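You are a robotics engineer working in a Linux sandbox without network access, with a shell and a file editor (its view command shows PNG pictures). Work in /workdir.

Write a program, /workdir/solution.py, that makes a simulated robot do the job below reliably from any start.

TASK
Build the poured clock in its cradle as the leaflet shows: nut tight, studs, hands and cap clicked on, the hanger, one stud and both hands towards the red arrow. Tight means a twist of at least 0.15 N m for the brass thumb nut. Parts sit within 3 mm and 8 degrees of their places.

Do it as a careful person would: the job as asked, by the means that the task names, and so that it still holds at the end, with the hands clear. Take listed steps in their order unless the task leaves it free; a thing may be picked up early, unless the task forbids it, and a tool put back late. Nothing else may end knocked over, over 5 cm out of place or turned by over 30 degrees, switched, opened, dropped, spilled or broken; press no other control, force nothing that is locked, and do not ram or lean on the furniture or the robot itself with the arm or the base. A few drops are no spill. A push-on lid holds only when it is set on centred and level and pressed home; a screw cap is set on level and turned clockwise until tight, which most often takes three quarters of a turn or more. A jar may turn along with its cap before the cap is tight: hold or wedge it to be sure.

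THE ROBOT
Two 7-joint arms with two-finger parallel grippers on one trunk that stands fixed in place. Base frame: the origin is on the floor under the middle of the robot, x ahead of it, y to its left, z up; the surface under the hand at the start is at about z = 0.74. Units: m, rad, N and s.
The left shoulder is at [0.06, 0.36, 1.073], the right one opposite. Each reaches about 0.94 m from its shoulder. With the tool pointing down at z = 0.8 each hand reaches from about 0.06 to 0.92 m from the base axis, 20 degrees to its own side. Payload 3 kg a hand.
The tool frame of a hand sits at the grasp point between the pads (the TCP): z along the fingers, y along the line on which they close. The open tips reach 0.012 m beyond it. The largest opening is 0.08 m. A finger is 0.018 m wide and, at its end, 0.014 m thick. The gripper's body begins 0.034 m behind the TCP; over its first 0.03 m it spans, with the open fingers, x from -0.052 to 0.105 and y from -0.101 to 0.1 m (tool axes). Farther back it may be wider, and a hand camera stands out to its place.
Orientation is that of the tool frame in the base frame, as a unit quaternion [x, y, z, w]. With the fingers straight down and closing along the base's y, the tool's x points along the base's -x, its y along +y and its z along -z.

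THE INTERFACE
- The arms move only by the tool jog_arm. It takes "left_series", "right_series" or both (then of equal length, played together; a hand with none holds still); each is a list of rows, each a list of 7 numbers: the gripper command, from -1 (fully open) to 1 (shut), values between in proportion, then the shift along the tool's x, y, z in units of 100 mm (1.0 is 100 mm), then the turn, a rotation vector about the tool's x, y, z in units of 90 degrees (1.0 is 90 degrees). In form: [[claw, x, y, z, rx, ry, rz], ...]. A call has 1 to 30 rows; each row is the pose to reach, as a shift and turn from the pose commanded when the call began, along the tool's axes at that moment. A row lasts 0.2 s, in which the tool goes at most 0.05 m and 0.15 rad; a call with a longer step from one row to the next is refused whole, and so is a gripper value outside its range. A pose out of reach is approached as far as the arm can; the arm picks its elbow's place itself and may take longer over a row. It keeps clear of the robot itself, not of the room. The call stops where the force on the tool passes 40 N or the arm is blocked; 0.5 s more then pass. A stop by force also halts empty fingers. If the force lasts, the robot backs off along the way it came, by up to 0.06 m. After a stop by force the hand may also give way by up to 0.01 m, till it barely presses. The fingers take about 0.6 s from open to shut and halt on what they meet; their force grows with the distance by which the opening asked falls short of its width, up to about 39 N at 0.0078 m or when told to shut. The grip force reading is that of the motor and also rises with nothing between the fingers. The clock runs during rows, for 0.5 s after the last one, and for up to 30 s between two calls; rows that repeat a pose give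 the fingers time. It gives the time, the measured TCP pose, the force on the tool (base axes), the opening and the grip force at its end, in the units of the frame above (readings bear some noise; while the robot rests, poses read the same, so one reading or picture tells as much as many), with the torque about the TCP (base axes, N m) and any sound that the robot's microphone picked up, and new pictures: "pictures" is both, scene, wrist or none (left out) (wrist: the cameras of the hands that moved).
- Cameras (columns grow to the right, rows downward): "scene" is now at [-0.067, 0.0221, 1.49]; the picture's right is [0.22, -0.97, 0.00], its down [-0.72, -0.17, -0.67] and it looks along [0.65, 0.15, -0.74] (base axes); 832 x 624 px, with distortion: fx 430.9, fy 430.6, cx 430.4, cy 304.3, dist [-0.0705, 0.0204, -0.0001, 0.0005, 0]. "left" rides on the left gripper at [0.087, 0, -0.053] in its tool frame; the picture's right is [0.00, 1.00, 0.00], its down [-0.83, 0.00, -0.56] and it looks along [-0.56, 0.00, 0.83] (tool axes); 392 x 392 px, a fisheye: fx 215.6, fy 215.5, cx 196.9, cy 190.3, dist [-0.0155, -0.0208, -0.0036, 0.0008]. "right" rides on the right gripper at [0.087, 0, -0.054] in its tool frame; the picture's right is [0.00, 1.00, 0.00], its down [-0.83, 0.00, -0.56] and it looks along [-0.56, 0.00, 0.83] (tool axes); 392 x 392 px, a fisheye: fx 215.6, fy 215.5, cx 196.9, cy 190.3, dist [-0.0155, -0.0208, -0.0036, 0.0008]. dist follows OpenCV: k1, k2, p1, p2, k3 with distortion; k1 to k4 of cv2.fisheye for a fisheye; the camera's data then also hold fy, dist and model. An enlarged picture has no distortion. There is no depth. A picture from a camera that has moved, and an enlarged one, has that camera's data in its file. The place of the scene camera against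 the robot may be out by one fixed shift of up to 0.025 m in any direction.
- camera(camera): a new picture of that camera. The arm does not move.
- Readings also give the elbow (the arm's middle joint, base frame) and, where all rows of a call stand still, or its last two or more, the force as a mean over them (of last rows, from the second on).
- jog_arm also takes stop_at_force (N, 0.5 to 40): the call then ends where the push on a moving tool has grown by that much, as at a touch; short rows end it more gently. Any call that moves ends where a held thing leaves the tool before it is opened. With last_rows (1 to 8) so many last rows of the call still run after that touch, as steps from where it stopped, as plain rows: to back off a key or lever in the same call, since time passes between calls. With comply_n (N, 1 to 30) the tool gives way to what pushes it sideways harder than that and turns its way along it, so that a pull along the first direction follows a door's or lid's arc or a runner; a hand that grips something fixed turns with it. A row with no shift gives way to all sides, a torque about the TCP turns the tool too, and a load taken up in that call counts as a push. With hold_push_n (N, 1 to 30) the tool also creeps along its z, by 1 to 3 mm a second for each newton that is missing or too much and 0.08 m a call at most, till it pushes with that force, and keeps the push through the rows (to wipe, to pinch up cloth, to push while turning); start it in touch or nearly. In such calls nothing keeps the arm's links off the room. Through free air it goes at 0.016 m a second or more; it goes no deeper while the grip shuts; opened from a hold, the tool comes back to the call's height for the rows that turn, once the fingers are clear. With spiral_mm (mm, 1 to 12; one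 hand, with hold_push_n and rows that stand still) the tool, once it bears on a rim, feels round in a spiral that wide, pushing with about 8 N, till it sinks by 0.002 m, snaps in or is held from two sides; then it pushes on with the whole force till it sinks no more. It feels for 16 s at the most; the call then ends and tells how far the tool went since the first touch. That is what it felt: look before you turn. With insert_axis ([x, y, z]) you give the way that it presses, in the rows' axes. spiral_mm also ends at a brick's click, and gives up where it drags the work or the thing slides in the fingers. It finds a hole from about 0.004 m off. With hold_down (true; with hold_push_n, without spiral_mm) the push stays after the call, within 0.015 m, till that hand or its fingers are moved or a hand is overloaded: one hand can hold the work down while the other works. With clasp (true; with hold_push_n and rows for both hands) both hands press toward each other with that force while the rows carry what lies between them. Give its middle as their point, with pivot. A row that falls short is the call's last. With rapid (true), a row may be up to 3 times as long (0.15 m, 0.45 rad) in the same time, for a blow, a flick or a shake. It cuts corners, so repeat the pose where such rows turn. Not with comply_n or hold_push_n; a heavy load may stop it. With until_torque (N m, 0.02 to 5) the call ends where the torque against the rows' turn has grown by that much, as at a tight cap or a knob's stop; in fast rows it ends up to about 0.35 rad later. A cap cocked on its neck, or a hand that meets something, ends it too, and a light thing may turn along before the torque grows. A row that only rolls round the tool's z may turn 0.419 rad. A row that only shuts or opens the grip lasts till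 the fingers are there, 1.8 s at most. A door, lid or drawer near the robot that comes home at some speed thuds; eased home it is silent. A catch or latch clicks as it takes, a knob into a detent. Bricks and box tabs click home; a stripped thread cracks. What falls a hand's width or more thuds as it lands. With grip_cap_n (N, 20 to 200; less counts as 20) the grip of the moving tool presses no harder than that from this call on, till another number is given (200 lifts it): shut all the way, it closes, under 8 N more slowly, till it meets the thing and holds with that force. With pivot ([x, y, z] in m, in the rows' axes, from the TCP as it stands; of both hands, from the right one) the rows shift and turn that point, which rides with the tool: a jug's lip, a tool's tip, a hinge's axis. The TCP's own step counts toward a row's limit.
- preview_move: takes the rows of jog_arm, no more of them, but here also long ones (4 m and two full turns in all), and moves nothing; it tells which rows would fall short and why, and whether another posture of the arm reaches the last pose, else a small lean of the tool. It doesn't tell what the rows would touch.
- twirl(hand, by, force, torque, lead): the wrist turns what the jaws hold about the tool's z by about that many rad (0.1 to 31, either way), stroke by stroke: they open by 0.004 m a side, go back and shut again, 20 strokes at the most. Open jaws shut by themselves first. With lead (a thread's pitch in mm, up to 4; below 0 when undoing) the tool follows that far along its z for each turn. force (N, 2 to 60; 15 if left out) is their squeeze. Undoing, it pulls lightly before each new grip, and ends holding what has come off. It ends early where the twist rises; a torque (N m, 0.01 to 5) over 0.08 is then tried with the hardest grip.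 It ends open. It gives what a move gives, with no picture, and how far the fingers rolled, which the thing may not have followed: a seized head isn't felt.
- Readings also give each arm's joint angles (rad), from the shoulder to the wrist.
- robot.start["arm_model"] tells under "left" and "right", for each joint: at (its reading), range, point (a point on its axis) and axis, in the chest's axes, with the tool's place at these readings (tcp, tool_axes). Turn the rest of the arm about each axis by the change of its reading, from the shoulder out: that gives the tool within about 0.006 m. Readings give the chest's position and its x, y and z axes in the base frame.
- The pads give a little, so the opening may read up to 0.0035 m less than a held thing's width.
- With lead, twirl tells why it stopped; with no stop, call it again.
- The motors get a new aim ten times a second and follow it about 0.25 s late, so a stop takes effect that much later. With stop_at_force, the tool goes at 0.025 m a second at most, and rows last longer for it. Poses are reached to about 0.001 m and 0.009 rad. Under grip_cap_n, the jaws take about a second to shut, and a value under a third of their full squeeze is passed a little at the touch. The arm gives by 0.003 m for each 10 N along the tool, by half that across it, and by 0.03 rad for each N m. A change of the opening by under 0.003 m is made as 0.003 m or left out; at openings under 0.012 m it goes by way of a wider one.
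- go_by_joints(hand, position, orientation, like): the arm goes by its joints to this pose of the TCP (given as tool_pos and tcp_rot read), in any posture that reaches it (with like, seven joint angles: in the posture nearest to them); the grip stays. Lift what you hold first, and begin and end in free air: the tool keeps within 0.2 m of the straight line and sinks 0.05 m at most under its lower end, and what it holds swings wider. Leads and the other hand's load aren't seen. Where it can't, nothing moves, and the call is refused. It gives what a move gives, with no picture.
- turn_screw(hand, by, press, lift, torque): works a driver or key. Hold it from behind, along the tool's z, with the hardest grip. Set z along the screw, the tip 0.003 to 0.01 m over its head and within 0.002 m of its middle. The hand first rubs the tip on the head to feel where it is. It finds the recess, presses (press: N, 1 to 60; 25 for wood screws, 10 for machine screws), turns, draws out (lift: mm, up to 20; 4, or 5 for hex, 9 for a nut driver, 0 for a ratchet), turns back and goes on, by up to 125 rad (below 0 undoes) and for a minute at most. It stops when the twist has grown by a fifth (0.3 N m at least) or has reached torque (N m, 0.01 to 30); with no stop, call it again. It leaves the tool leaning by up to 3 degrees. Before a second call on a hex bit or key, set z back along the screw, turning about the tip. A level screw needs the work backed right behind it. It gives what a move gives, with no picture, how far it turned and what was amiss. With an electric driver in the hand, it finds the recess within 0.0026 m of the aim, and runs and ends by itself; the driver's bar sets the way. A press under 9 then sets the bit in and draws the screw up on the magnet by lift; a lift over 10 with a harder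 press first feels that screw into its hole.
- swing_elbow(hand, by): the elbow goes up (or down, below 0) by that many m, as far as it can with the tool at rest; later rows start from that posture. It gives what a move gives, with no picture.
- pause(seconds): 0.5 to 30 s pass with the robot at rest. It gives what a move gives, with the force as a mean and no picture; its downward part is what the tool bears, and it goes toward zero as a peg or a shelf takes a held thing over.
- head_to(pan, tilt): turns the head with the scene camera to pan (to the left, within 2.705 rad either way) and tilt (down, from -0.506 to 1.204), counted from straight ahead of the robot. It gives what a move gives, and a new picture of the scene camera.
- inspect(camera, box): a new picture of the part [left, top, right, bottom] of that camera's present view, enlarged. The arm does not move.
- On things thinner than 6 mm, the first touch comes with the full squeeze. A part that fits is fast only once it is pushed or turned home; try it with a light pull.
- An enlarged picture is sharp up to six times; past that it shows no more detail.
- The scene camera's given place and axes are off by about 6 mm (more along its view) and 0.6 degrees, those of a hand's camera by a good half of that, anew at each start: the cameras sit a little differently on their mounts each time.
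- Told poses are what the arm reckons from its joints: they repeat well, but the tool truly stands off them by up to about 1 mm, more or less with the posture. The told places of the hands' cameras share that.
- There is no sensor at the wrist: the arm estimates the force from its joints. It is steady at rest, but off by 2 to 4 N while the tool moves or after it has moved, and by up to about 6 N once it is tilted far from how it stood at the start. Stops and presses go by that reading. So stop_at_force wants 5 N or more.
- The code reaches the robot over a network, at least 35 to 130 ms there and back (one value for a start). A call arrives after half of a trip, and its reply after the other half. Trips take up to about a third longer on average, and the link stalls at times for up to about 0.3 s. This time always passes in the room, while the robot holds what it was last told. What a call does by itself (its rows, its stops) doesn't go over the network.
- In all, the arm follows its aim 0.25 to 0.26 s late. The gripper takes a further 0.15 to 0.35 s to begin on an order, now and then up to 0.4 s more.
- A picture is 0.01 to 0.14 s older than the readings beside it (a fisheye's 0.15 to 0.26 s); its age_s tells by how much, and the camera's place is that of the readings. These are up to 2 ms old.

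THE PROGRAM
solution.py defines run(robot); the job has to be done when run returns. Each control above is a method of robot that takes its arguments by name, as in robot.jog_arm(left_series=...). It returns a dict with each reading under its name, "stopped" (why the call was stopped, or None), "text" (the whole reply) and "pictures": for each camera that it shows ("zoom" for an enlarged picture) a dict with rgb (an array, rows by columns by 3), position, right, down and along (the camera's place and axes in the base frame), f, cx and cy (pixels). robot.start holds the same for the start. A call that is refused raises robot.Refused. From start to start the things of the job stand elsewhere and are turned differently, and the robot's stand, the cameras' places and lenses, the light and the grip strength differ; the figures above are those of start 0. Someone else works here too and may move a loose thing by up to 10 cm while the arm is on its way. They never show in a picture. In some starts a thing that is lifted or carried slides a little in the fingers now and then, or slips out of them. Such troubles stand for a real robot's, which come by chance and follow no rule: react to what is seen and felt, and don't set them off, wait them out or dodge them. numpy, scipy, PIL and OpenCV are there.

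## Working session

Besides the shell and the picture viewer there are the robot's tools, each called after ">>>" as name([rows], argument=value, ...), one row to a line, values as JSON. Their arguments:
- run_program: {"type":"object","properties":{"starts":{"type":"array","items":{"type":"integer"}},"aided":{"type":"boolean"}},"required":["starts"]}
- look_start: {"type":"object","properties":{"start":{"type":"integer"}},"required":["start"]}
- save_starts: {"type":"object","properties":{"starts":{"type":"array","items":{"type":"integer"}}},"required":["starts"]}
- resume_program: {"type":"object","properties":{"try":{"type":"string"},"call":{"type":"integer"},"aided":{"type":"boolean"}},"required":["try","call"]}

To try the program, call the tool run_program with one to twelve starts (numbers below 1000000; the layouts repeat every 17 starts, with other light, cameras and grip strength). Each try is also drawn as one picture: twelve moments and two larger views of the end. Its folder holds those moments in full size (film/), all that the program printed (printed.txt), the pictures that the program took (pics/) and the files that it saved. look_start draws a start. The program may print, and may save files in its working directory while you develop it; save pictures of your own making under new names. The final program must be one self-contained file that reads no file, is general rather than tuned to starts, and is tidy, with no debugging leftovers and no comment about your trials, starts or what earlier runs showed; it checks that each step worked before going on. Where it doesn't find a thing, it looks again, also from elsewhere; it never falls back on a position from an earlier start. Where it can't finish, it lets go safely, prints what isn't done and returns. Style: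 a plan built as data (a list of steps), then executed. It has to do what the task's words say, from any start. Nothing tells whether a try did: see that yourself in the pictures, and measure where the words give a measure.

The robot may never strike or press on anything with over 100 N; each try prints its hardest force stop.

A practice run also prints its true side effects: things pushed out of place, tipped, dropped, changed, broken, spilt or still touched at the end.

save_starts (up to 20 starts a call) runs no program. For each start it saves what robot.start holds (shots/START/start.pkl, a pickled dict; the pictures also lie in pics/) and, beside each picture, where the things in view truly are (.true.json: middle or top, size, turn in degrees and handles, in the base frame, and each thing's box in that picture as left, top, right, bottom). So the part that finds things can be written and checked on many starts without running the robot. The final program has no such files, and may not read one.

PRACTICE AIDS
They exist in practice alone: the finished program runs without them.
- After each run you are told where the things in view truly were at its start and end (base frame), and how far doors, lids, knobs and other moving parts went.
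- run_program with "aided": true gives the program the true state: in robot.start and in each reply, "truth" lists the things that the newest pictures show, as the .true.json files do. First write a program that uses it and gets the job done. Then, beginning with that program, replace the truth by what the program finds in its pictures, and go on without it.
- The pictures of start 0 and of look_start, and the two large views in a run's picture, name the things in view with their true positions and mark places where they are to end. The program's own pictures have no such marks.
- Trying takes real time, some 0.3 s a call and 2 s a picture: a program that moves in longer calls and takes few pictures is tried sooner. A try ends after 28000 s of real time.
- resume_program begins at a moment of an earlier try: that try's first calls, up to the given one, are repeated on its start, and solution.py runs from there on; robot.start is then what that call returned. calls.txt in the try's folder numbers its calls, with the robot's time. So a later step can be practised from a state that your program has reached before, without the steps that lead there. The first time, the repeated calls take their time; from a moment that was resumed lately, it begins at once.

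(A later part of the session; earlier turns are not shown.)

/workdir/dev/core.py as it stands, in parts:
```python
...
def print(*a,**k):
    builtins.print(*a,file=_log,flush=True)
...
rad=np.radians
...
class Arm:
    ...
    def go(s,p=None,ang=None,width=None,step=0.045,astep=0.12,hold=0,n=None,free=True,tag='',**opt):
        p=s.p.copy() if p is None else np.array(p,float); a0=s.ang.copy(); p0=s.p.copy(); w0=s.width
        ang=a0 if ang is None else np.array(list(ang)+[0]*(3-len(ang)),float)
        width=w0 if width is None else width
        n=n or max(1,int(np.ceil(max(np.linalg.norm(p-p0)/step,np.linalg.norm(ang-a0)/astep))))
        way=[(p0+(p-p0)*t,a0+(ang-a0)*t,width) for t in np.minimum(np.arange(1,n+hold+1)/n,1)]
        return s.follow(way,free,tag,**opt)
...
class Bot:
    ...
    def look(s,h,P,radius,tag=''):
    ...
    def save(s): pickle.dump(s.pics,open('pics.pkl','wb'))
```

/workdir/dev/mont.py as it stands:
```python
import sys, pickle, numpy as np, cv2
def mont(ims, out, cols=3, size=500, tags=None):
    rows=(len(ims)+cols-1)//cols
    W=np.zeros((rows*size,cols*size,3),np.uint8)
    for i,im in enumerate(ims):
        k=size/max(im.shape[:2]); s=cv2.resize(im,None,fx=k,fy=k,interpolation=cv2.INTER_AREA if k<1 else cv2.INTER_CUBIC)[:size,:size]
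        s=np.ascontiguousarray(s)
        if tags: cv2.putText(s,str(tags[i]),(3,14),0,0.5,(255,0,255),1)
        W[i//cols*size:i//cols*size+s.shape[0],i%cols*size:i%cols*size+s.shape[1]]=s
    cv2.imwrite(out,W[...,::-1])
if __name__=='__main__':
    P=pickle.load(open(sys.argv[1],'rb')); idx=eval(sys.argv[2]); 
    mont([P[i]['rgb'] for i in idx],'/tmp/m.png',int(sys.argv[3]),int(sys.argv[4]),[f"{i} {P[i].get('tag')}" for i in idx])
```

```bash
cd /workdir/dev; W=1200 ./lg;  python3 mont.py $(ls -d /workdir/runs/* | tail -1)/pics.pkl "[0,3,6,9,12,13]" 3 420
```

```text
1 r [ 0.7075 -0.0318 0.8341] e [0.1 0. 0.1] a [-0.1 0.5 0.6] F [0.2, 0.4, 0.1] w 0.0 35.9
2 r [ 0.7084 -0.0304 0.8188] e [0.6 0.6 0.8] a [-0.1 0.5 0.6] F [0.5, -0.4, 0.4] w 0.0 36.4
over [([0.7, 0.037, 0.794], 0, 104.0), ([0.709, 0.04, 0.789], 0, -91.0), ([0.709, 0.039, 0.796], 0, 52.0), ([0.708, -0.031, 0.795], 0, 102.0)]
4 r [ 0.7071 -0.0305 0.8152] e [-0.7 0.5 0.2] a [-0.1 0.3 0.6] F [0.8, 0.9, 0.2] w 0.0 36.9
5 push r [ 0.7081 -0.0303 0.8147] e [0.3 0.7 0.7] a [-0.1 0.5 0.6] F [0.9, 0.3, 1.9] w 0.0 35.8
done [([0.7, 0.037, 0.794], 0, 104.0), ([0.709, 0.04, 0.789], 0, -91.0), ([0.709, 0.039, 0.796], 0, 52.0), ([0.708, -0.031, 0.795], 1, 103.0)]
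7 push r [ 0.7081 -0.0301 0.8147] e [0.3 0.9 1.7] a [-0.1 0.5 0.6] F [0.0, 0.1, 3.6] w 0.0 36.1
done [([0.7, 0.037, 0.794], 0, 104.0), ([0.709, 0.04, 0.789], 0, -91.0), ([0.709, 0.039, 0.796], 0, 52.0), ([0.708, -0.031, 0.795], 1, 103.0)]
9 push r [ 0.7083 -0.0299 0.8146] e [0.5 1.1 2.6] a [-0.1 0.5 0.6] F [-0.7, -0.3, 5.6] w 0.0 36.8
done [([0.7, 0.037, 0.794], 0, 104.0), ([0.709, 0.04, 0.789], 0, -91.0), ([0.709, 0.039, 0.797], 0, 52.0), ([0.708, -0.031, 0.795], 0, 103.0)]
11 push r [ 0.708 -0.0302 0.8146] e [0.2 0.8 3.6] a [-0.1 0.6 0.7] F [1.1, 0.8, 6.7] w 0.0 36.8
done [([0.7, 0.037, 0.794], 0, 104.0), ([0.709, 0.04, 0.789], 0, -91.0), ([0.709, 0.039, 0.797], 0, 52.0), ([0.708, -0.031, 0.795], 1, 103.0)]
13 push r [ 0.7082 -0.0299 0.8145] e [0.4 1.1 4.5] a [-0.1 0.6 0.6] F [0.3, -0.5, 7.8] w 0.0 36.3
done [([0.7, 0.037, 0.794], 0, 104.0), ([0.709, 0.04, 0.789], 0, -91.0), ([0.709, 0.039, 0.797], 0, 52.0), ([0.708, -0.031, 0.795], 1, 103.0)]
15 push r [ 0.7083 -0.0301 0.8143] e [0.5 0.9 5.3] a [-0.1 0.6 0.7] F [-0.1, 0.3, 9.2] w 0.0 36.3
done [([0.7, 0.037, 0.795], 1, 104.0), ([0.709, 0.04, 0.79], 1, -91.0), ([0.709, 0.039, 0.798], 1, 52.0), ([0.708, -0.031, 0.794], 1, 103.0)]
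17 push r [ 0.7083 -0.03 0.8143] e [0.5 1. 6.3] a [-0.1 0.6 0.6] F [-0.6, -1.0, 9.9] w 0.0 36.1
done [([0.7, 0.037, 0.795], 1, 104.0), ([0.709, 0.04, 0.79], 1, -91.0), ([0.709, 0.039, 0.798], 1, 52.0), ([0.708, -0.031, 0.795], 1, 103.0)]
19 push r [ 0.7083 -0.03 0.8142] e [0.5 1. 7.2] a [-0.1 0.6 0.6] F [-1.3, -1.6, 11.4] w 0.0 36.0
done [([0.701, 0.037, 0.795], 2, 104.0), ([0.709, 0.04, 0.791], 2, -91.0), ([0.709, 0.039, 0.798], 2, 52.0), ([0.708, -0.031, 0.794], 1, 103.0)]
21 push r [ 0.7084 -0.0304 0.8138] e [0.6 0.6 7.8] a [-0.1 0.5 0.7] F [-2.4, -2.2, 13.4] w 0.0 36.3
done [([0.701, 0.037, 0.797], 3, 104.0), ([0.709, 0.04, 0.792], 3, -91.0), ([0.709, 0.039, 0.799], 3, 52.0), ([0.708, -0.031, 0.794], 1, 103.0)]
23 push r [ 0.7086 -0.0306 0.8134] e [0.8 0.4 8.4] a [-0.1 0.6 0.7] F [-2.3, -2.4, 14.3] w 0.0 36.1
done [([0.701, 0.036, 0.799], 5, 104.0), ([0.709, 0.04, 0.794], 5, -91.0), ([0.71, 0.038, 0.801], 5, 52.0), ([0.708, -0.031, 0.794], 1, 102.0)]
25 push r [ 0.7089 -0.0309 0.813 ] e [1.1 0.1 9. ] a [-0.1 0.5 0.7] F [-2.8, -2.2, 15.0] w 0.0 36.6
done [([0.701, 0.036, 0.8], 7, 104.0), ([0.709, 0.04, 0.796], 7, -91.0), ([0.71, 0.038, 0.803], 7, 52.0), ([0.708, -0.031, 0.793], 1, 100.0)]
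27 push r [ 0.7093 -0.031 0.8127] e [1.5 0. 9.7] a [-0.1 0.6 0.7] F [-2.9, -2.6, 16.1] w 0.0 36.2
done [([0.701, 0.036, 0.802], 9, 104.0), ([0.709, 0.039, 0.797], 9, -91.0), ([0.71, 0.037, 0.805], 9, 52.0), ([0.709, -0.031, 0.793], 2, 99.0)]
29 r [ 0.7072 -0.0309 0.8325] e [-0.6 0.1 -0.5] a [-0.1 0.3 0.6] F [0.5, -0.8, -1.0] w 0.0 36.1
done [([0.701, 0.037, 0.794], 0, 104.0), ([0.709, 0.04, 0.789], 0, -91.0), ([0.71, 0.039, 0.796], 0, 52.0), ([0.708, -0.031, 0.795], 0, 98.0)]
```

View /tmp/m.png

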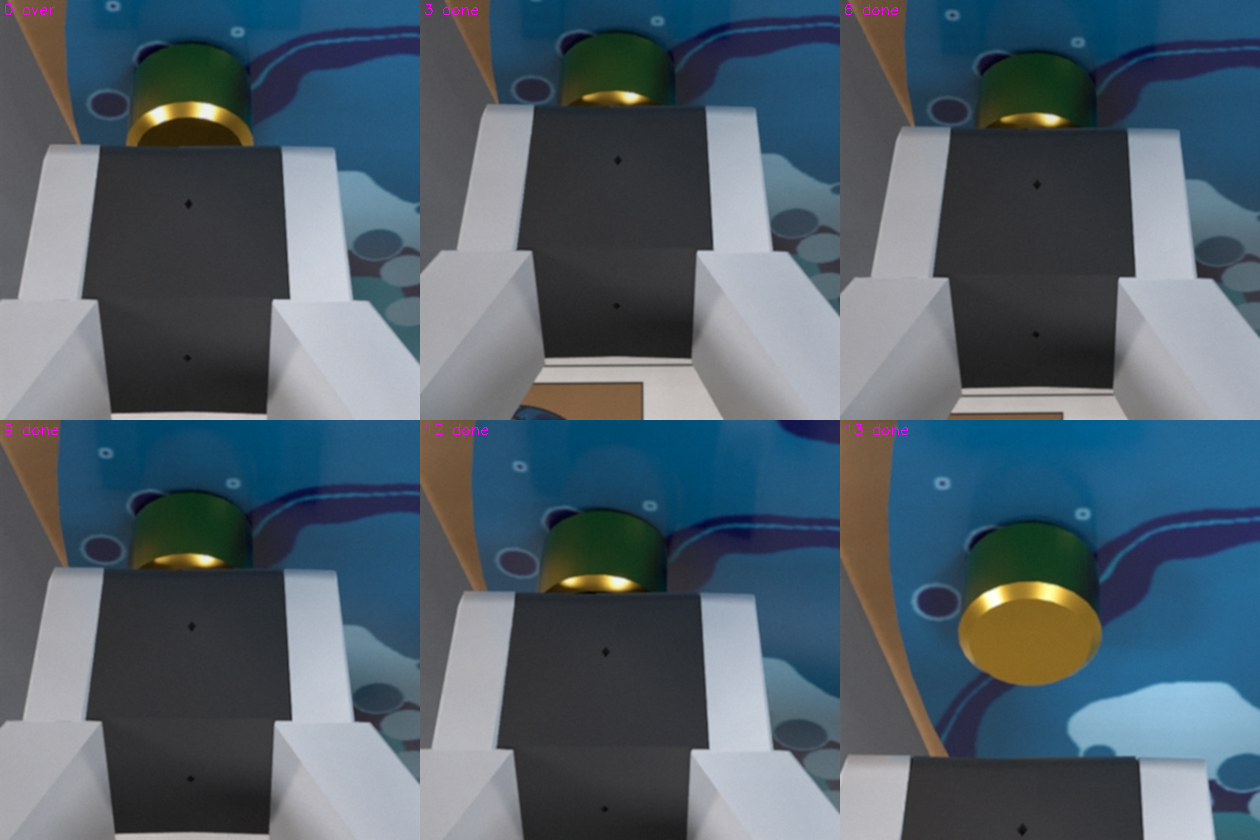

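```bash
cd /workdir/dev; cat > e10.py <<'EOF'
def vec(a): return np.array([np.cos(a),np.sin(a),0])
def run(robot):
    b=Bot(robot); L,R=b.left,b.right; s=robot.start
    nest=np.array([0.7085,0.0405,0]); hf=rad(-90)
    def show(h,c,tag,r,name):
        p=b.look(h,np.array(c),r,tag); T=[t for t in p['truth'] if name in t['name'] and t['centre'][2]>0.78 and t['centre'][2]<0.85]; print(tag,[(t['centre'],t['tilt'],t['yaw']) for t in T]); return T[0] if T else None
    def say(r): print('  ', [k for k in r if not k.startswith(('left','right'))], r.get('right_mean force'))
    try:
        R.width=0.03
        R.go([0.708,0.011,0.84],[0],width=0.07); R.go([0.708,0.011,0.818],step=0.005); show('right',R.p+[0,0.0,-0.015],'over',0.06,'')
        R.go([0.708,0.011,0.815],step=0.005,free=False)
        for i in range(12):
            r=R.go(R.p-[0,0,0.0015],hold=1,free=False,tag='push');  show('right',R.p+[0,0.0,-0.008],'done',0.06,''); print(r['right_moment'])
            if r['stopped']: break
        R.go(R.p+[0,0,0.04],step=0.005);  show('right',R.p+[0,0.0,-0.04],'done',0.06,'')
    finally: b.save()
EOF
cat core.py e10.py > ../solution.py
```

```text
(no output)
```

>>> resume_program(try="runs/014_start4", call=110, aided=true)

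```text
start 4: the program ran to its end; ended at 323 s after 30 calls; force stops 0; side effects: none; picture: runs/020_start4/film.png
truly, at the start (base frame, m): clock cradle middle [0.694, 0.036, 0.763], turned 104.0 degrees; black clock movement middle [0.513, 0.298, 0.773], turned 48.0 degrees; poured clock face middle [0.676, 0.331, 0.782], turned -97.0 degrees; brass thumb nut middle [0.397, -0.166, 0.744], turned -25.0 degrees; brass hour stud middle [0.739, -0.278, 0.756], turned 111.0 degrees; brass hour stud middle [0.671, -0.357, 0.756], turned -138.0 degrees; brass hour stud middle [0.824, -0.305, 0.756], turned 127.0 degrees; brass hour stud middle [0.711, -0.239, 0.756], turned 102.0 degrees; short yellow hand middle [0.64, -0.185, 0.759], turned -90.0 degrees; long white hand middle [0.649, -0.245, 0.759], turned -90.0 degrees; red centre cap middle [0.686, -0.169, 0.753], turned -86.0 degrees; clock face board middle [0.627, 0.337, 0.759], turned -97.0 degrees; clock leaflet middle [0.947, 0.043, 0.873], turned -90.0 degrees; clock hand board middle [0.678, -0.25, 0.749], turned -90.0 degrees
truly, at the end (base frame, m): clock cradle middle [0.694, 0.036, 0.763], turned 104.0 degrees; black clock movement middle [0.701, 0.037, 0.794], turned 104.0 degrees; poured clock face middle [0.709, 0.04, 0.789], turned -91.0 degrees; brass thumb nut middle [0.71, 0.04, 0.796], turned 52.0 degrees; brass hour stud middle [0.739, -0.278, 0.756], turned 111.0 degrees; brass hour stud middle [0.671, -0.357, 0.756], turned -138.0 degrees; brass hour stud middle [0.824, -0.305, 0.756], turned 127.0 degrees; brass hour stud middle [0.708, -0.031, 0.795], turned 103.0 degrees; short yellow hand middle [0.64, -0.185, 0.759], turned -90.0 degrees; long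 white hand middle [0.649, -0.245, 0.759], turned -90.0 degrees; red centre cap middle [0.686, -0.169, 0.753], turned -86.0 degrees; clock leaflet middle [0.947, 0.043, 0.873], turned -90.0 degrees; clock hand board middle [0.678, -0.25, 0.749], turned -90.0 degrees; clock face board middle [0.627, 0.337, 0.759], turned -97.0 degrees
```

```bash
cd /workdir/dev; W=1200 ./lg;  python3 mont.py $(ls -d /workdir/runs/* | tail -1)/pics.pkl "[0,3,6,9,-2,-1]" 3 420
```

```text
1 r [0.7082 0.0113 0.8405] e [0.2 0.3 0.5] a [-0.1 -0.1 0.1] F [1.0, -0.4, 0.0] w 0.0695 0.0
2 r [0.7078 0.0116 0.818 ] e [-0.2 0.6 0. ] a [-0.1 -0.1 0.1] F [0.4, -0.6, 0.8] w 0.0695 0.0
over [([0.7, 0.037, 0.794], 0, 104.0), ([0.709, 0.04, 0.789], 0, -91.0), ([0.709, 0.039, 0.796], 0, 52.0), ([0.708, -0.031, 0.795], 0, 102.0)]
4 r [0.7079 0.0115 0.8153] e [-0.1 0.5 0.3] a [-0.1 -0.1 0.1] F [-0.3, 0.9, 1.3] w 0.0695 0.1
5 push r [0.708 0.0116 0.8148] e [0. 0.6 1.3] a [-0.1 -0.1 -0. ] F [-0.1, 0.5, 2.9] w 0.0695 0.0
done [([0.7, 0.037, 0.794], 0, 104.0), ([0.709, 0.04, 0.789], 0, -91.0), ([0.709, 0.039, 0.796], 0, 52.0), ([0.708, -0.031, 0.795], 0, 102.0)]
[-0.17, -0.08, 0.11]
7 push r [0.7079 0.0116 0.8146] e [-0.1 0.6 2.6] a [-0.1 0. -0.2] F [-0.3, 0.4, 5.0] w 0.0697 0.4
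done [([0.7, 0.037, 0.794], 0, 104.0), ([0.709, 0.04, 0.789], 0, -91.0), ([0.709, 0.039, 0.796], 0, 52.0), ([0.708, -0.031, 0.795], 0, 102.0)]
[-0.26, -0.06, 0.09]
9 push r [0.708 0.0118 0.8144] e [0. 0.8 3.9] a [-0.2 0. -0.3] F [-1.7, -0.4, 7.9] w 0.0697 0.0
done [([0.7, 0.037, 0.794], 0, 104.0), ([0.709, 0.04, 0.789], 0, -91.0), ([0.709, 0.039, 0.797], 0, 52.0), ([0.708, -0.031, 0.795], 0, 102.0)]
[-0.39, -0.06, 0.05]
11 push r [0.7081 0.0118 0.8143] e [0.1 0.8 5.3] a [-0.2 0. -0.3] F [-1.9, 0.8, 9.7] w 0.0695 0.0
done [([0.7, 0.037, 0.794], 0, 104.0), ([0.709, 0.04, 0.789], 0, -91.0), ([0.709, 0.039, 0.797], 0, 52.0), ([0.708, -0.031, 0.795], 0, 102.0)]
[-0.46, -0.03, 0.03]
13 push r [0.7081 0.0119 0.8142] e [0.1 0.9 6.7] a [ 0.1 0.1 -0.5] F [-3.6, -0.6, 13.2] w 0.0697 0.3
done [([0.701, 0.037, 0.794], 0, 104.0), ([0.709, 0.04, 0.789], 0, -91.0), ([0.709, 0.039, 0.797], 0, 52.0), ([0.708, -0.031, 0.795], 1, 102.0)]
[-0.51, 0.02, -0.12]
15 push r [0.7082 0.0121 0.8141] e [0.2 1.1 8.1] a [-0.1 0.2 -0.6] F [-3.8, -1.3, 15.0] w 0.0697 0.2
done [([0.701, 0.037, 0.794], 0, 104.0), ([0.709, 0.04, 0.789], 0, -91.0), ([0.709, 0.039, 0.797], 0, 52.0), ([0.708, -0.031, 0.795], 1, 102.0)]
[-0.49, 0.02, -0.07]
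17 push r [0.7084 0.0121 0.8141] e [0.4 1.1 9.6] a [-0.1 0.2 -0.7] F [-4.8, -1.7, 16.6] w 0.0697 0.7
done [([0.701, 0.037, 0.794], 0, 104.0), ([0.709, 0.04, 0.789], 0, -91.0), ([0.709, 0.039, 0.796], 0, 52.0), ([0.708, -0.031, 0.795], 1, 102.0)]
[-0.52, 0.05, -0.08]
19 push r [0.7086 0.0122 0.8139] e [ 0.6 1.2 10.9] a [-0.1 0.3 -0.7] F [-3.6, -1.9, 19.5] w 0.0697 0.2
done [([0.701, 0.037, 0.794], 0, 104.0), ([0.709, 0.04, 0.789], 0, -91.0), ([0.709, 0.039, 0.796], 0, 52.0), ([0.708, -0.031, 0.795], 1, 102.0)]
[-0.56, 0.05, -0.06]
21 push r [0.7086 0.0123 0.8139] e [ 0.6 1.3 12.4] a [-0.1 0.3 -0.7] F [-4.4, -2.3, 20.9] w 0.0697 0.3
done [([0.701, 0.037, 0.794], 0, 104.0), ([0.709, 0.04, 0.789], 0, -91.0), ([0.709, 0.039, 0.796], 0, 52.0), ([0.708, -0.031, 0.795], 1, 102.0)]
[-0.59, 0.04, -0.07]
23 push r [0.7087 0.0123 0.8139] e [ 0.7 1.3 13.9] a [-0.1 0.3 -0.7] F [-6.2, -3.3, 24.4] w 0.0697 0.1
done [([0.701, 0.037, 0.794], 0, 104.0), ([0.709, 0.04, 0.789], 0, -91.0), ([0.71, 0.039, 0.796], 0, 52.0), ([0.708, -0.031, 0.795], 1, 102.0)]
[-0.6, 0.05, -0.06]
25 push r [0.7089 0.0124 0.8139] e [ 0.9 1.4 15.4] a [-0.1 0.3 -0.7] F [-6.8, -3.8, 26.2] w 0.0697 0.2
done [([0.701, 0.037, 0.794], 0, 104.0), ([0.709, 0.04, 0.789], 0, -91.0), ([0.71, 0.039, 0.796], 0, 52.0), ([0.709, -0.03, 0.795], 1, 102.0)]
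[-0.64, 0.08, -0.08]
27 push r [0.709 0.0126 0.8138] e [ 1. 1.6 16.8] a [-0.2 0.5 -0.7] F [-8.5, -4.9, 29.5] w 0.0697 0.2
done [([0.701, 0.037, 0.794], 0, 104.0), ([0.709, 0.04, 0.789], 0, -91.0), ([0.71, 0.04, 0.796], 0, 52.0), ([0.709, -0.03, 0.795], 1, 102.0)]
[-0.63, 0.12, -0.1]
29 r [0.7084 0.0111 0.8375] e [0.4 0.1 0.5] a [ 0.1 0.1 -0. ] F [-0.3, -0.1, -1.9] w 0.0695 0.0
done [([0.701, 0.037, 0.794], 0, 104.0), ([0.709, 0.04, 0.789], 0, -91.0), ([0.71, 0.04, 0.796], 0, 52.0), ([0.708, -0.031, 0.795], 0, 103.0)]
```

View /tmp/m.png

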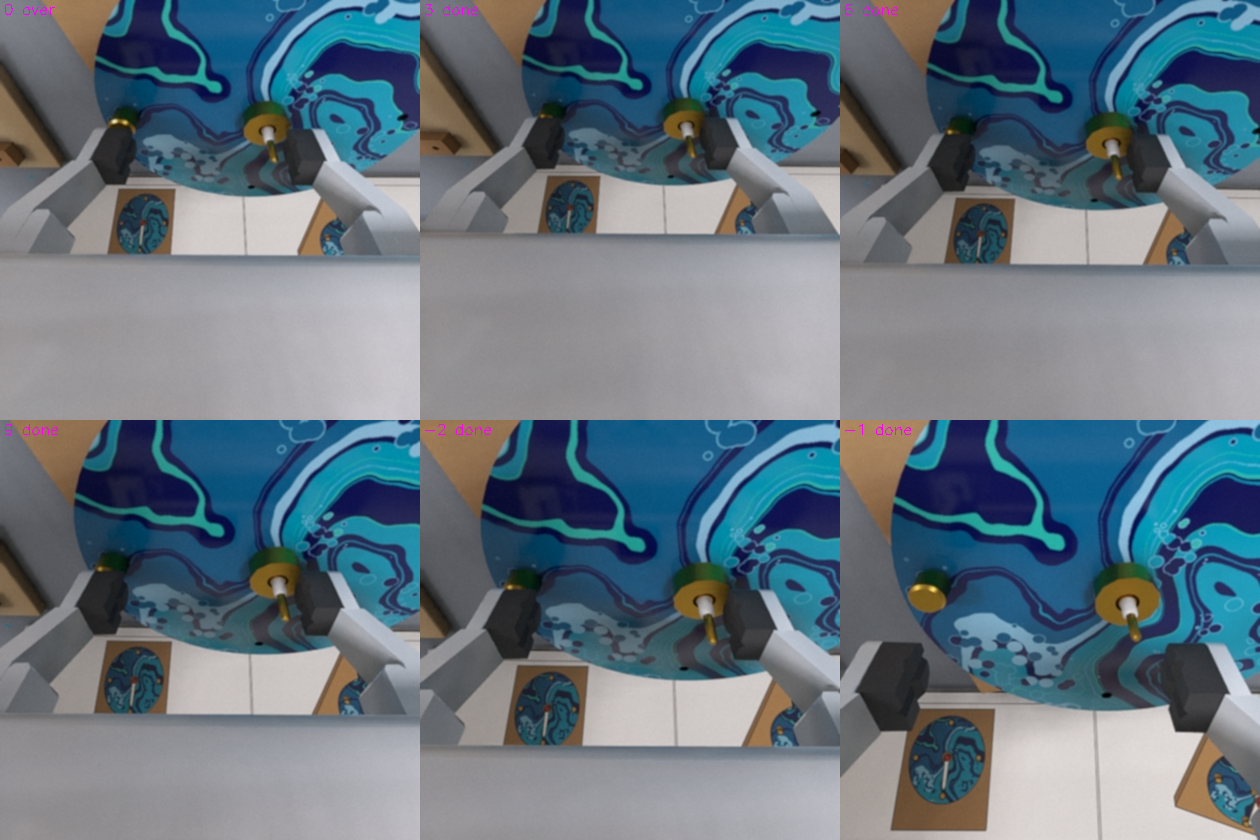

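```bash
cd /workdir/dev; tail -3 ../runs/020_start4/calls.txt; cat > e11.py <<'EOF'
def vec(a): return np.array([np.cos(a),np.sin(a),0])
def run(robot):
    b=Bot(robot); L,R=b.left,b.right; s=robot.start
    nest=np.array([0.7085,0.0405,0]); hf=rad(-90)
    def show(h,c,tag,r,name):
        p=b.look(h,np.array(c),r,tag); T=[t for t in p['truth'] if name in t['name'] and t['centre'][2]>0.78 and t['centre'][2]<0.85]; print(tag,[(t['centre'],t['tilt'],t['yaw']) for t in T]); return T[0] if T else None
    try:
        R.width=0.07
        R.go([0.708,-0.031,0.83],[0],width=0.03); R.go([0.708,-0.031,0.808],step=0.005); R.go(width=0)
        for i in range(4):
            r=R.go(R.p+[0,0,0.0015],hold=1,free=False,tag='pull');  show('right',R.p+[0,0.0,-0.008],'done',0.06,'')
    finally: b.save()
EOF
cat core.py e11.py > ../solution.py
```

```text
138 320.4 s inspect
139 322.7 s jog_arm
140 322.8 s inspect
```

>>> resume_program(try="runs/020_start4", call=139, aided=true)

```text
start 4: the program ran to its end; ended at 331 s after 11 calls; force stops 0; side effects: ck stud3 is still touched; picture: runs/021_start4/film.png
truly, at the start (base frame, m): clock cradle middle [0.694, 0.036, 0.763], turned 104.0 degrees; black clock movement middle [0.513, 0.298, 0.773], turned 48.0 degrees; poured clock face middle [0.676, 0.331, 0.782], turned -97.0 degrees; brass thumb nut middle [0.397, -0.166, 0.744], turned -25.0 degrees; brass hour stud middle [0.739, -0.278, 0.756], turned 111.0 degrees; brass hour stud middle [0.671, -0.357, 0.756], turned -138.0 degrees; brass hour stud middle [0.824, -0.305, 0.756], turned 127.0 degrees; brass hour stud middle [0.711, -0.239, 0.756], turned 102.0 degrees; short yellow hand middle [0.64, -0.185, 0.759], turned -90.0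 degrees; long white hand middle [0.649, -0.245, 0.759], turned -90.0 degrees; red centre cap middle [0.686, -0.169, 0.753], turned -86.0 degrees; clock face board middle [0.627, 0.337, 0.759], turned -97.0 degrees; clock leaflet middle [0.947, 0.043, 0.873], turned -90.0 degrees; clock hand board middle [0.678, -0.25, 0.749], turned -90.0 degrees
truly, at the end (base frame, m): clock cradle middle [0.694, 0.036, 0.763], turned 104.0 degrees; black clock movement middle [0.701, 0.037, 0.794], turned 104.0 degrees; poured clock face middle [0.709, 0.04, 0.789], turned -91.0 degrees; brass thumb nut middle [0.71, 0.04, 0.796], turned 52.0 degrees; brass hour stud middle [0.739, -0.278, 0.756], turned 111.0 degrees; brass hour stud middle [0.671, -0.357, 0.756], turned -138.0 degrees; brass hour stud middle [0.824, -0.305, 0.756], turned 127.0 degrees; brass hour stud middle [0.708, -0.031, 0.801], turned 103.0 degrees; short yellow hand middle [0.64, -0.185, 0.759], turned -90.0 degrees; long white hand middle [0.649, -0.245, 0.759], turned -90.0 degrees; red centre cap middle [0.686, -0.169, 0.753], turned -86.0 degrees; clock hand board middle [0.678, -0.25, 0.749], turned -90.0 degrees; clock leaflet middle [0.947, 0.043, 0.873], turned -90.0 degrees; clock face board middle [0.627, 0.337, 0.759], turned -97.0 degrees
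```

```bash
cd /workdir/dev; W=1200 ./lg
```

```text
1 r [ 0.7074 -0.0305 0.8299] e [-0.6 0.5 -0.1] a [ 0.1 0.1 -0. ] F [0.6, 0.4, -0.7] w 0.0295 0.1
2 r [ 0.7081 -0.0307 0.808 ] e [0.1 0.3 0. ] a [ 0.1 0.1 -0. ] F [0.4, 0.2, 0.5] w 0.0295 0.1
3 r [ 0.7081 -0.0306 0.8079] e [ 0.1 0.3 -0.1] a [ 0.1 0.1 -0. ] F [0.4, 0.1, 0.5] w 0.0113 46.9
4 pull r [ 0.708 -0.0309 0.8091] e [-0. -0.1 -0.4] a [ 0.1 0.1 -0. ] F [-0.1, 0.0, -0.3] w 0.0113 46.8
done [([0.701, 0.037, 0.794], 0, 104.0), ([0.709, 0.04, 0.789], 0, -91.0), ([0.71, 0.04, 0.796], 0, 52.0), ([0.708, -0.031, 0.796], 0, 103.0)]
6 pull r [ 0.7079 -0.0307 0.8103] e [-0.1 0.1 -0.7] a [ 0.1 0.1 -0. ] F [0.3, -0.3, -0.7] w 0.0113 46.8
done [([0.701, 0.037, 0.794], 0, 104.0), ([0.709, 0.04, 0.789], 0, -91.0), ([0.71, 0.04, 0.796], 0, 52.0), ([0.708, -0.031, 0.798], 0, 103.0)]
8 pull r [ 0.7081 -0.0309 0.8127] e [ 0. -0.1 0.2] a [ 0.1 0.1 -0. ] F [0.7, 0.3, -1.8] w 0.0113 47.4
done [([0.701, 0.037, 0.794], 0, 104.0), ([0.709, 0.04, 0.789], 0, -91.0), ([0.71, 0.04, 0.796], 0, 52.0), ([0.708, -0.031, 0.8], 0, 103.0)]
10 pull r [ 0.7082 -0.0308 0.8137] e [ 0.2 0. -0.3] a [ 0.1 0.1 -0. ] F [1.2, 0.2, -2.1] w 0.0113 47.0
done [([0.701, 0.037, 0.794], 0, 104.0), ([0.709, 0.04, 0.789], 0, -91.0), ([0.71, 0.04, 0.796], 0, 52.0), ([0.708, -0.031, 0.801], 0, 103.0)]
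```

View /workdir/runs/020_start4/film.png

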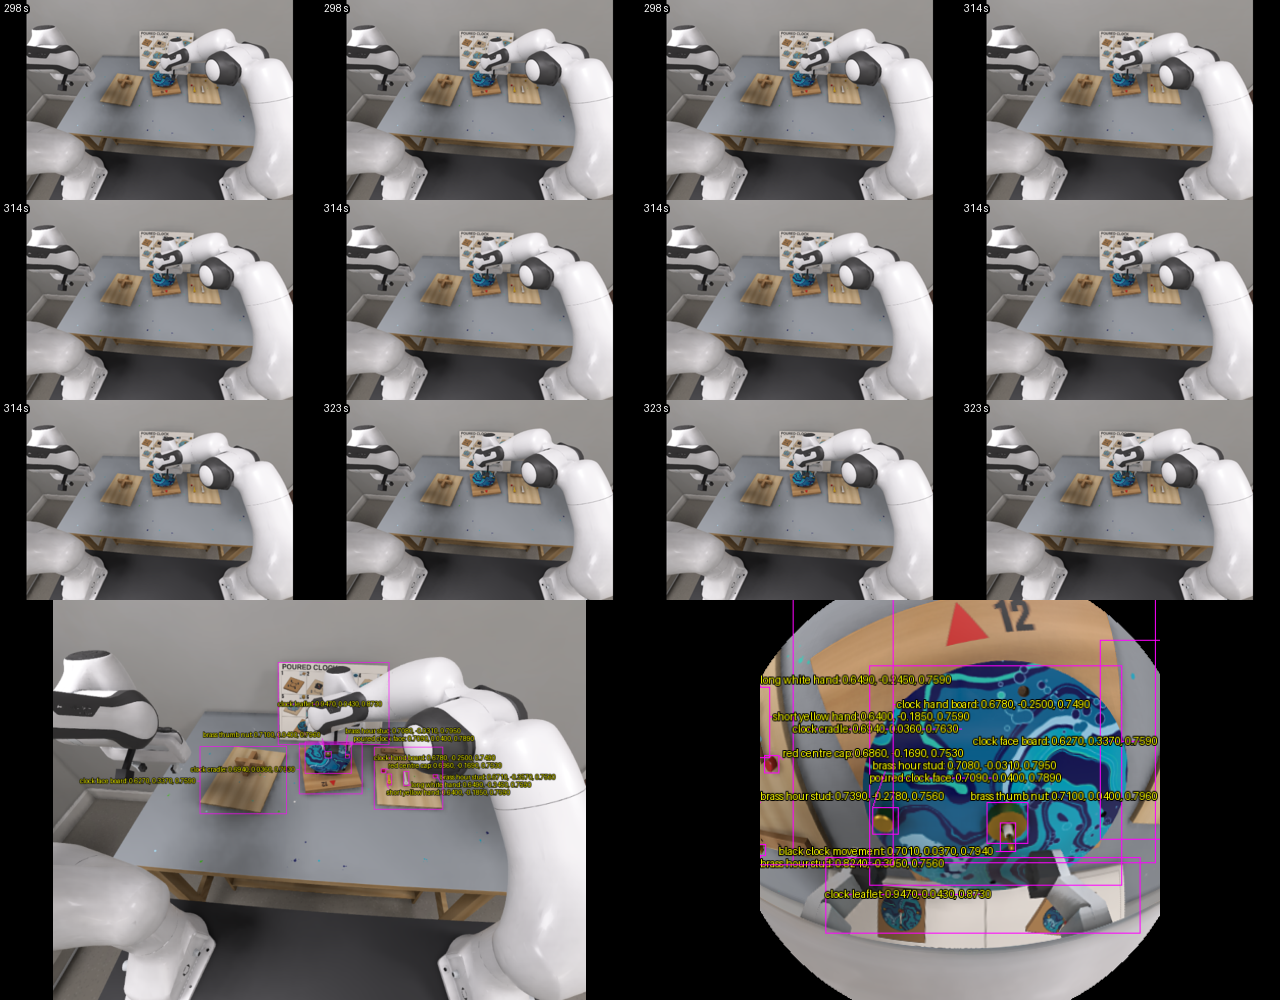

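```bash
cd /workdir/dev; cat > e12.py <<'EOF'
def vec(a): return np.array([np.cos(a),np.sin(a),0])
def run(robot):
    b=Bot(robot); L,R=b.left,b.right; s=robot.start
    nest=np.array([0.7097,0.0397,0]); hc=rad(194)
    def show(h,c,tag,r,name):
        p=b.look(h,np.array(c),r,tag); T=[t for t in p['truth'] if name in t['name']]; print(tag,[(t['centre'],t['tilt'],t['yaw']) for t in T]); return T[0] if T else None
    try:
        R.width=0.07
        hub=np.array([0.622,-0.185,0.757])
        R.go(R.p+[0,0,0.05]); R.go(hub+[0,0,0.1],[0],width=0.035); R.go(hub+[0,0,0.04]); show('right',hub,'hub',0.03,'yellow')
        R.go(hub+[0,0,0.0125],step=0.01); show('right',hub,'hub',0.03,'yellow'); R.go(width=0); R.go(hub+[0,0,0.1]); show('right',R.p-[0,0,0.01],'held',0.02,'yellow')
        R.go(nest+[0,0,0.87],[hc]);  R.go(nest+[0,0,0.835]); show('right',R.p-[0,0,0.015],'over',0.02,'yellow')
        R.go(nest+[0,0,0.81],step=0.001,stop_at_force=5,tag='down'); show('right',R.p-[0,0,0.01],'on',0.02,'yellow')
        r=R.go(hold=4,hold_push_n=12,spiral_mm=2,tag='spiral'); show('right',R.p-[0,0,0.01],'on',0.02,'yellow')
        for i in range(10):
            r=R.go(R.p-[0,0,0.002],hold=1,free=False,tag='push');  show('right',R.p+[0,0.0,-0.01],'done',0.02,'yellow')
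            if r['stopped']: break
    finally: b.save()
EOF
cat core.py e12.py > ../solution.py
```

```text
(no output)
```

>>> resume_program(try="runs/020_start4", call=139, aided=true)

```text
start 4: the program ran to its end; ended at 358 s after 37 calls; force stops 0; side effects: ck hour is still touched; picture: runs/022_start4/film.png
truly, at the start (base frame, m): clock cradle middle [0.694, 0.036, 0.763], turned 104.0 degrees; black clock movement middle [0.513, 0.298, 0.773], turned 48.0 degrees; poured clock face middle [0.676, 0.331, 0.782], turned -97.0 degrees; brass thumb nut middle [0.397, -0.166, 0.744], turned -25.0 degrees; brass hour stud middle [0.739, -0.278, 0.756], turned 111.0 degrees; brass hour stud middle [0.671, -0.357, 0.756], turned -138.0 degrees; brass hour stud middle [0.824, -0.305, 0.756], turned 127.0 degrees; brass hour stud middle [0.711, -0.239, 0.756], turned 102.0 degrees; short yellow hand middle [0.64, -0.185, 0.759], turned -90.0 degrees; long white hand middle [0.649, -0.245, 0.759], turned -90.0 degrees; red centre cap middle [0.686, -0.169, 0.753], turned -86.0 degrees; clock face board middle [0.627, 0.337, 0.759], turned -97.0 degrees; clock leaflet middle [0.947, 0.043, 0.873], turned -90.0 degrees; clock hand board middle [0.678, -0.25, 0.749], turned -90.0 degrees
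truly, at the end (base frame, m): clock cradle middle [0.692, 0.034, 0.763], turned 103.0 degrees; black clock movement middle [0.698, 0.035, 0.794], turned 103.0 degrees; poured clock face middle [0.707, 0.038, 0.789], turned -91.0 degrees; brass thumb nut middle [0.707, 0.037, 0.796], turned 51.0 degrees; brass hour stud middle [0.739, -0.278, 0.756], turned 111.0 degrees; brass hour stud middle [0.671, -0.357, 0.756], turned -138.0 degrees; brass hour stud middle [0.824, -0.305, 0.756], turned 127.0 degrees; brass hour stud middle [0.705, -0.033, 0.795], turned 103.0 degrees; short yellow hand middle [0.69, 0.033, 0.805], turned 104.0 degrees; long white hand middle [0.649, -0.245, 0.759], turned -90.0 degrees; red centre cap middle [0.686, -0.169, 0.753], turned -86.0 degrees; clock leaflet middle [0.947, 0.043, 0.873], turned -90.0 degrees; clock hand board middle [0.678, -0.25, 0.749], turned -90.0 degrees; clock face board middle [0.627, 0.337, 0.759], turned -97.0 degrees
```

```bash
cd /workdir/dev; W=1200 ./lg;  python3 mont.py $(ls -d /workdir/runs/* | tail -1)/pics.pkl "[0,1,2,3,4,5,6,8,-1]" 3 420
```

```text
1 r [0.7083 0.0112 0.887 ] e [-0.1 0.3 -0.3] a [ 0.1 -0. -0.1] F [-0.4, 0.7, -1.0] w 0.0695 0.1
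2 r [ 0.6218 -0.1844 0.8568] e [-0.2 0.6 -0.2] a [0.2 0.2 0.1] F [0.4, 0.7, -0.6] w 0.0346 0.0
3 r [ 0.6216 -0.1851 0.7971] e [-0.4 -0.1 0.1] a [ 0.1 -0. -0.1] F [0.8, -0.5, 0.3] w 0.0346 0.1
hub [([0.64, -0.185, 0.759], 0, -90.0)]
5 r [ 0.6218 -0.185 0.7697] e [-0.2 0. 0.2] a [ 0.1 -0. -0.1] F [-0.2, 0.5, 0.8] w 0.0346 0.0
hub [([0.64, -0.185, 0.759], 0, -90.0)]
7 r [ 0.6218 -0.1851 0.7697] e [-0.2 -0.1 0.2] a [ 0.1 0.1 -0.1] F [-0.2, 0.5, 0.8] w 0.0148 46.5
8 r [ 0.6222 -0.1848 0.8564] e [ 0.2 0.2 -0.6] a [ 0.1 -0. -0.1] F [1.0, 0.4, -1.3] w 0.0148 47.6
held [([0.64, -0.185, 0.846], 1, -90.0)]
10 r [ 0.6919 -0.0074 0.8677] e [ 0.3 -0.6 0.4] a [153.7 0.1 -0.1] F [-1.0, -0.6, -0.4] w 0.0148 47.1
11 r [0.7098 0.0395 0.87 ] e [ 0.1 -0.2 0. ] a [193.6 -0. 0. ] F [0.7, -0.2, -0.5] w 0.0148 47.3
12 r [0.7097 0.0399 0.8354] e [0. 0.2 0.4] a [194.1 -0.1 0. ] F [1.0, -0.4, -0.1] w 0.0148 46.7
over [([0.692, 0.035, 0.825], 1, 104.0)]
14 down r [0.7102 0.0395 0.8169] e [ 0.5 -0.2 6.9] a [194. -0. 0.] F [0.7, -0.5, 1.4] w 0.0148 47.1 stopped in row 22 (right hand): touch
on [([0.693, 0.035, 0.806], 0, 104.0)]
16 spiral r [0.7062 0.0366 0.817 ] e [-4. -2.9 0.1] a [194.1 -0.6 -0.3] F [1.9, 0.9, -0.1] w 0.0148 47.0 the right tool went since the first touch: [-0.0042, -0.003, 0.0002] stopped in row 5 (right hand): it sank and bears again, or is held from two sides; the commanded pose is now the measured one
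on [([0.688, 0.032, 0.806], 1, 105.0)]
18 push r [0.7064 0.0367 0.8169] e [0.2 0.1 1.9] a [194.1 -0.7 -0.3] F [1.3, 0.3, 2.7] w 0.0148 46.9
done [([0.689, 0.032, 0.806], 1, 104.0)]
20 push r [0.7066 0.0367 0.8168] e [0.4 0.1 3.8] a [194.1 -0.7 -0.3] F [0.5, -0.4, 6.1] w 0.0148 47.2
done [([0.689, 0.033, 0.806], 1, 104.0)]
22 push r [0.7067 0.0367 0.8168] e [0.5 0.1 5.8] a [194. -0.9 -0.4] F [0.8, 0.6, 8.8] w 0.0148 46.8
done [([0.689, 0.033, 0.806], 1, 104.0)]
24 push r [0.7067 0.0366 0.8167] e [0.5 0. 7.7] a [194. -0.9 -0.4] F [-0.8, -0.5, 12.4] w 0.0148 47.4
done [([0.689, 0.033, 0.806], 1, 104.0)]
26 push r [0.7068 0.0366 0.8167] e [0.6 0. 9.7] a [194. -1. -0.3] F [-2.4, -1.4, 15.9] w 0.0148 47.3
done [([0.689, 0.033, 0.806], 1, 104.0)]
28 push r [0.7069 0.0367 0.8164] e [ 0.7 0.1 11.4] a [194. -1.1 -0.4] F [-3.9, -2.4, 19.1] w 0.0148 47.9
done [([0.689, 0.033, 0.806], 0, 104.0)]
30 push r [0.7073 0.0371 0.8154] e [ 1.1 0.5 12.4] a [194. -1.1 -0.4] F [-4.3, -2.3, 20.2] w 0.0148 47.1
done [([0.69, 0.033, 0.806], 0, 104.0)]
32 push r [0.7074 0.0372 0.8141] e [ 1.2 0.6 13.1] a [194. -1.1 -0.4] F [-5.6, -2.9, 22.7] w 0.0148 46.6 heard: snap
done [([0.689, 0.033, 0.805], 0, 104.0)]
34 push r [0.7076 0.0373 0.814 ] e [ 1.4 0.7 15. ] a [194. -1.1 -0.4] F [-7.0, -3.7, 26.2] w 0.0148 47.3
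done [([0.69, 0.033, 0.805], 0, 104.0)]
36 push r [0.7077 0.0373 0.814 ] e [ 1.5 0.7 17. ] a [194. -1.3 -0.4] F [-5.9, -3.8, 28.8] w 0.0148 47.3
done [([0.69, 0.033, 0.805], 0, 104.0)]
```

View /tmp/m.png

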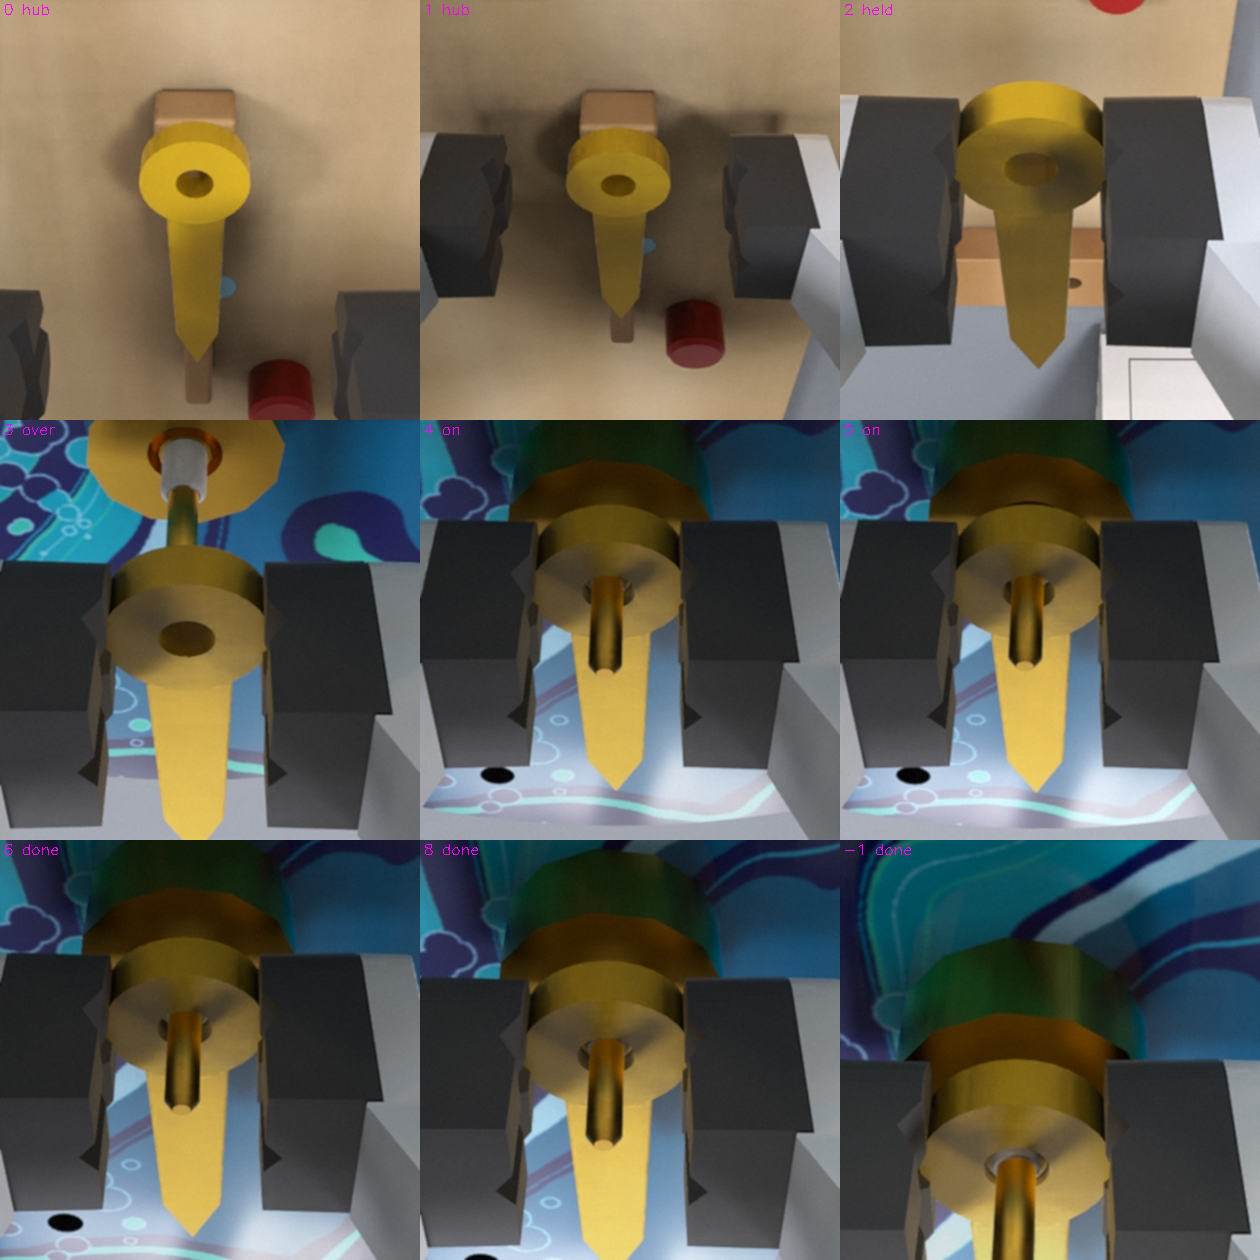

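```bash
cd /workdir/dev
cat > e10.py <<'EOF'
def vec(a): return np.array([np.cos(a),np.sin(a),0])
def run(robot):
    b=Bot(robot); L,R=b.left,b.right; s=robot.start
    nest=np.array([0.7085,0.0405,0]); hf=rad(-90)
    def show(h,c,tag,r,name):
        p=b.look(h,np.array(c),r,tag); T=[t for t in p['truth'] if name in t['name'] and t['centre'][2]>0.78 and t['centre'][2]<0.85]; print(tag,[(t['centre'],t['tilt'],t['yaw']) for t in T]); return T[0] if T else None
    def say(r): print('  ', [k for k in r if not k.startswith(('left','right'))], r.get('right_mean force'))
    try:
        R.width=0.03
        R.go([0.708,0.011,0.84],[0,0,rad(1.8)],width=0.07); R.go([0.708,0.011,0.820],step=0.005); show('right',R.p+[0,0.0,-0.015],'over',0.06,'')
        R.go([0.708,0.011,0.816],step=0.005,free=False)
        for i in range(20):
            r=R.go(R.p-[0.0002,0.0001,0.0015],hold=1,free=False,tag='push');  show('right',R.p+[0,0.0,-0.008],'done',0.06,''); print(r['right_moment'],r.get('heard'))
            if r['stopped']: break
        R.go(R.p+[0,0,0.04],step=0.005);  show('right',R.p+[0,0.0,-0.04],'done',0.06,'')
    finally: b.save()
EOF
cat core.py e10.py > ../solution.py
```

```text
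(no output)
```

>>> resume_program(try="runs/014_start4", call=110, aided=true)

```text
start 4: the program ran to its end; ended at 330 s after 44 calls; force stops 1, the hardest at 42 N; side effects: none; picture: runs/023_start4/film.png
truly, at the start (base frame, m): clock cradle middle [0.694, 0.036, 0.763], turned 104.0 degrees; black clock movement middle [0.513, 0.298, 0.773], turned 48.0 degrees; poured clock face middle [0.676, 0.331, 0.782], turned -97.0 degrees; brass thumb nut middle [0.397, -0.166, 0.744], turned -25.0 degrees; brass hour stud middle [0.739, -0.278, 0.756], turned 111.0 degrees; brass hour stud middle [0.671, -0.357, 0.756], turned -138.0 degrees; brass hour stud middle [0.824, -0.305, 0.756], turned 127.0 degrees; brass hour stud middle [0.711, -0.239, 0.756], turned 102.0 degrees; short yellow hand middle [0.64, -0.185, 0.759], turned -90.0 degrees; long white hand middle [0.649, -0.245, 0.759], turned -90.0 degrees; red centre cap middle [0.686, -0.169, 0.753], turned -86.0 degrees; clock face board middle [0.627, 0.337, 0.759], turned -97.0 degrees; clock leaflet middle [0.947, 0.043, 0.873], turned -90.0 degrees; clock hand board middle [0.678, -0.25, 0.749], turned -90.0 degrees
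truly, at the end (base frame, m): clock cradle middle [0.694, 0.036, 0.763], turned 104.0 degrees; black clock movement middle [0.701, 0.037, 0.794], turned 104.0 degrees; poured clock face middle [0.709, 0.04, 0.789], turned -91.0 degrees; brass thumb nut middle [0.71, 0.039, 0.796], turned 52.0 degrees; brass hour stud middle [0.739, -0.278, 0.756], turned 111.0 degrees; brass hour stud middle [0.671, -0.357, 0.756], turned -138.0 degrees; brass hour stud middle [0.824, -0.305, 0.756], turned 127.0 degrees; brass hour stud middle [0.708, -0.031, 0.794], turned 103.0 degrees; short yellow hand middle [0.64, -0.185, 0.759], turned -90.0 degrees; long white hand middle [0.649, -0.245, 0.759], turned -90.0 degrees; red centre cap middle [0.686, -0.169, 0.753], turned -86.0 degrees; clock leaflet middle [0.947, 0.043, 0.873], turned -90.0 degrees; clock hand board middle [0.678, -0.25, 0.749], turned -90.0 degrees; clock face board middle [0.627, 0.337, 0.759], turned -97.0 degrees
```

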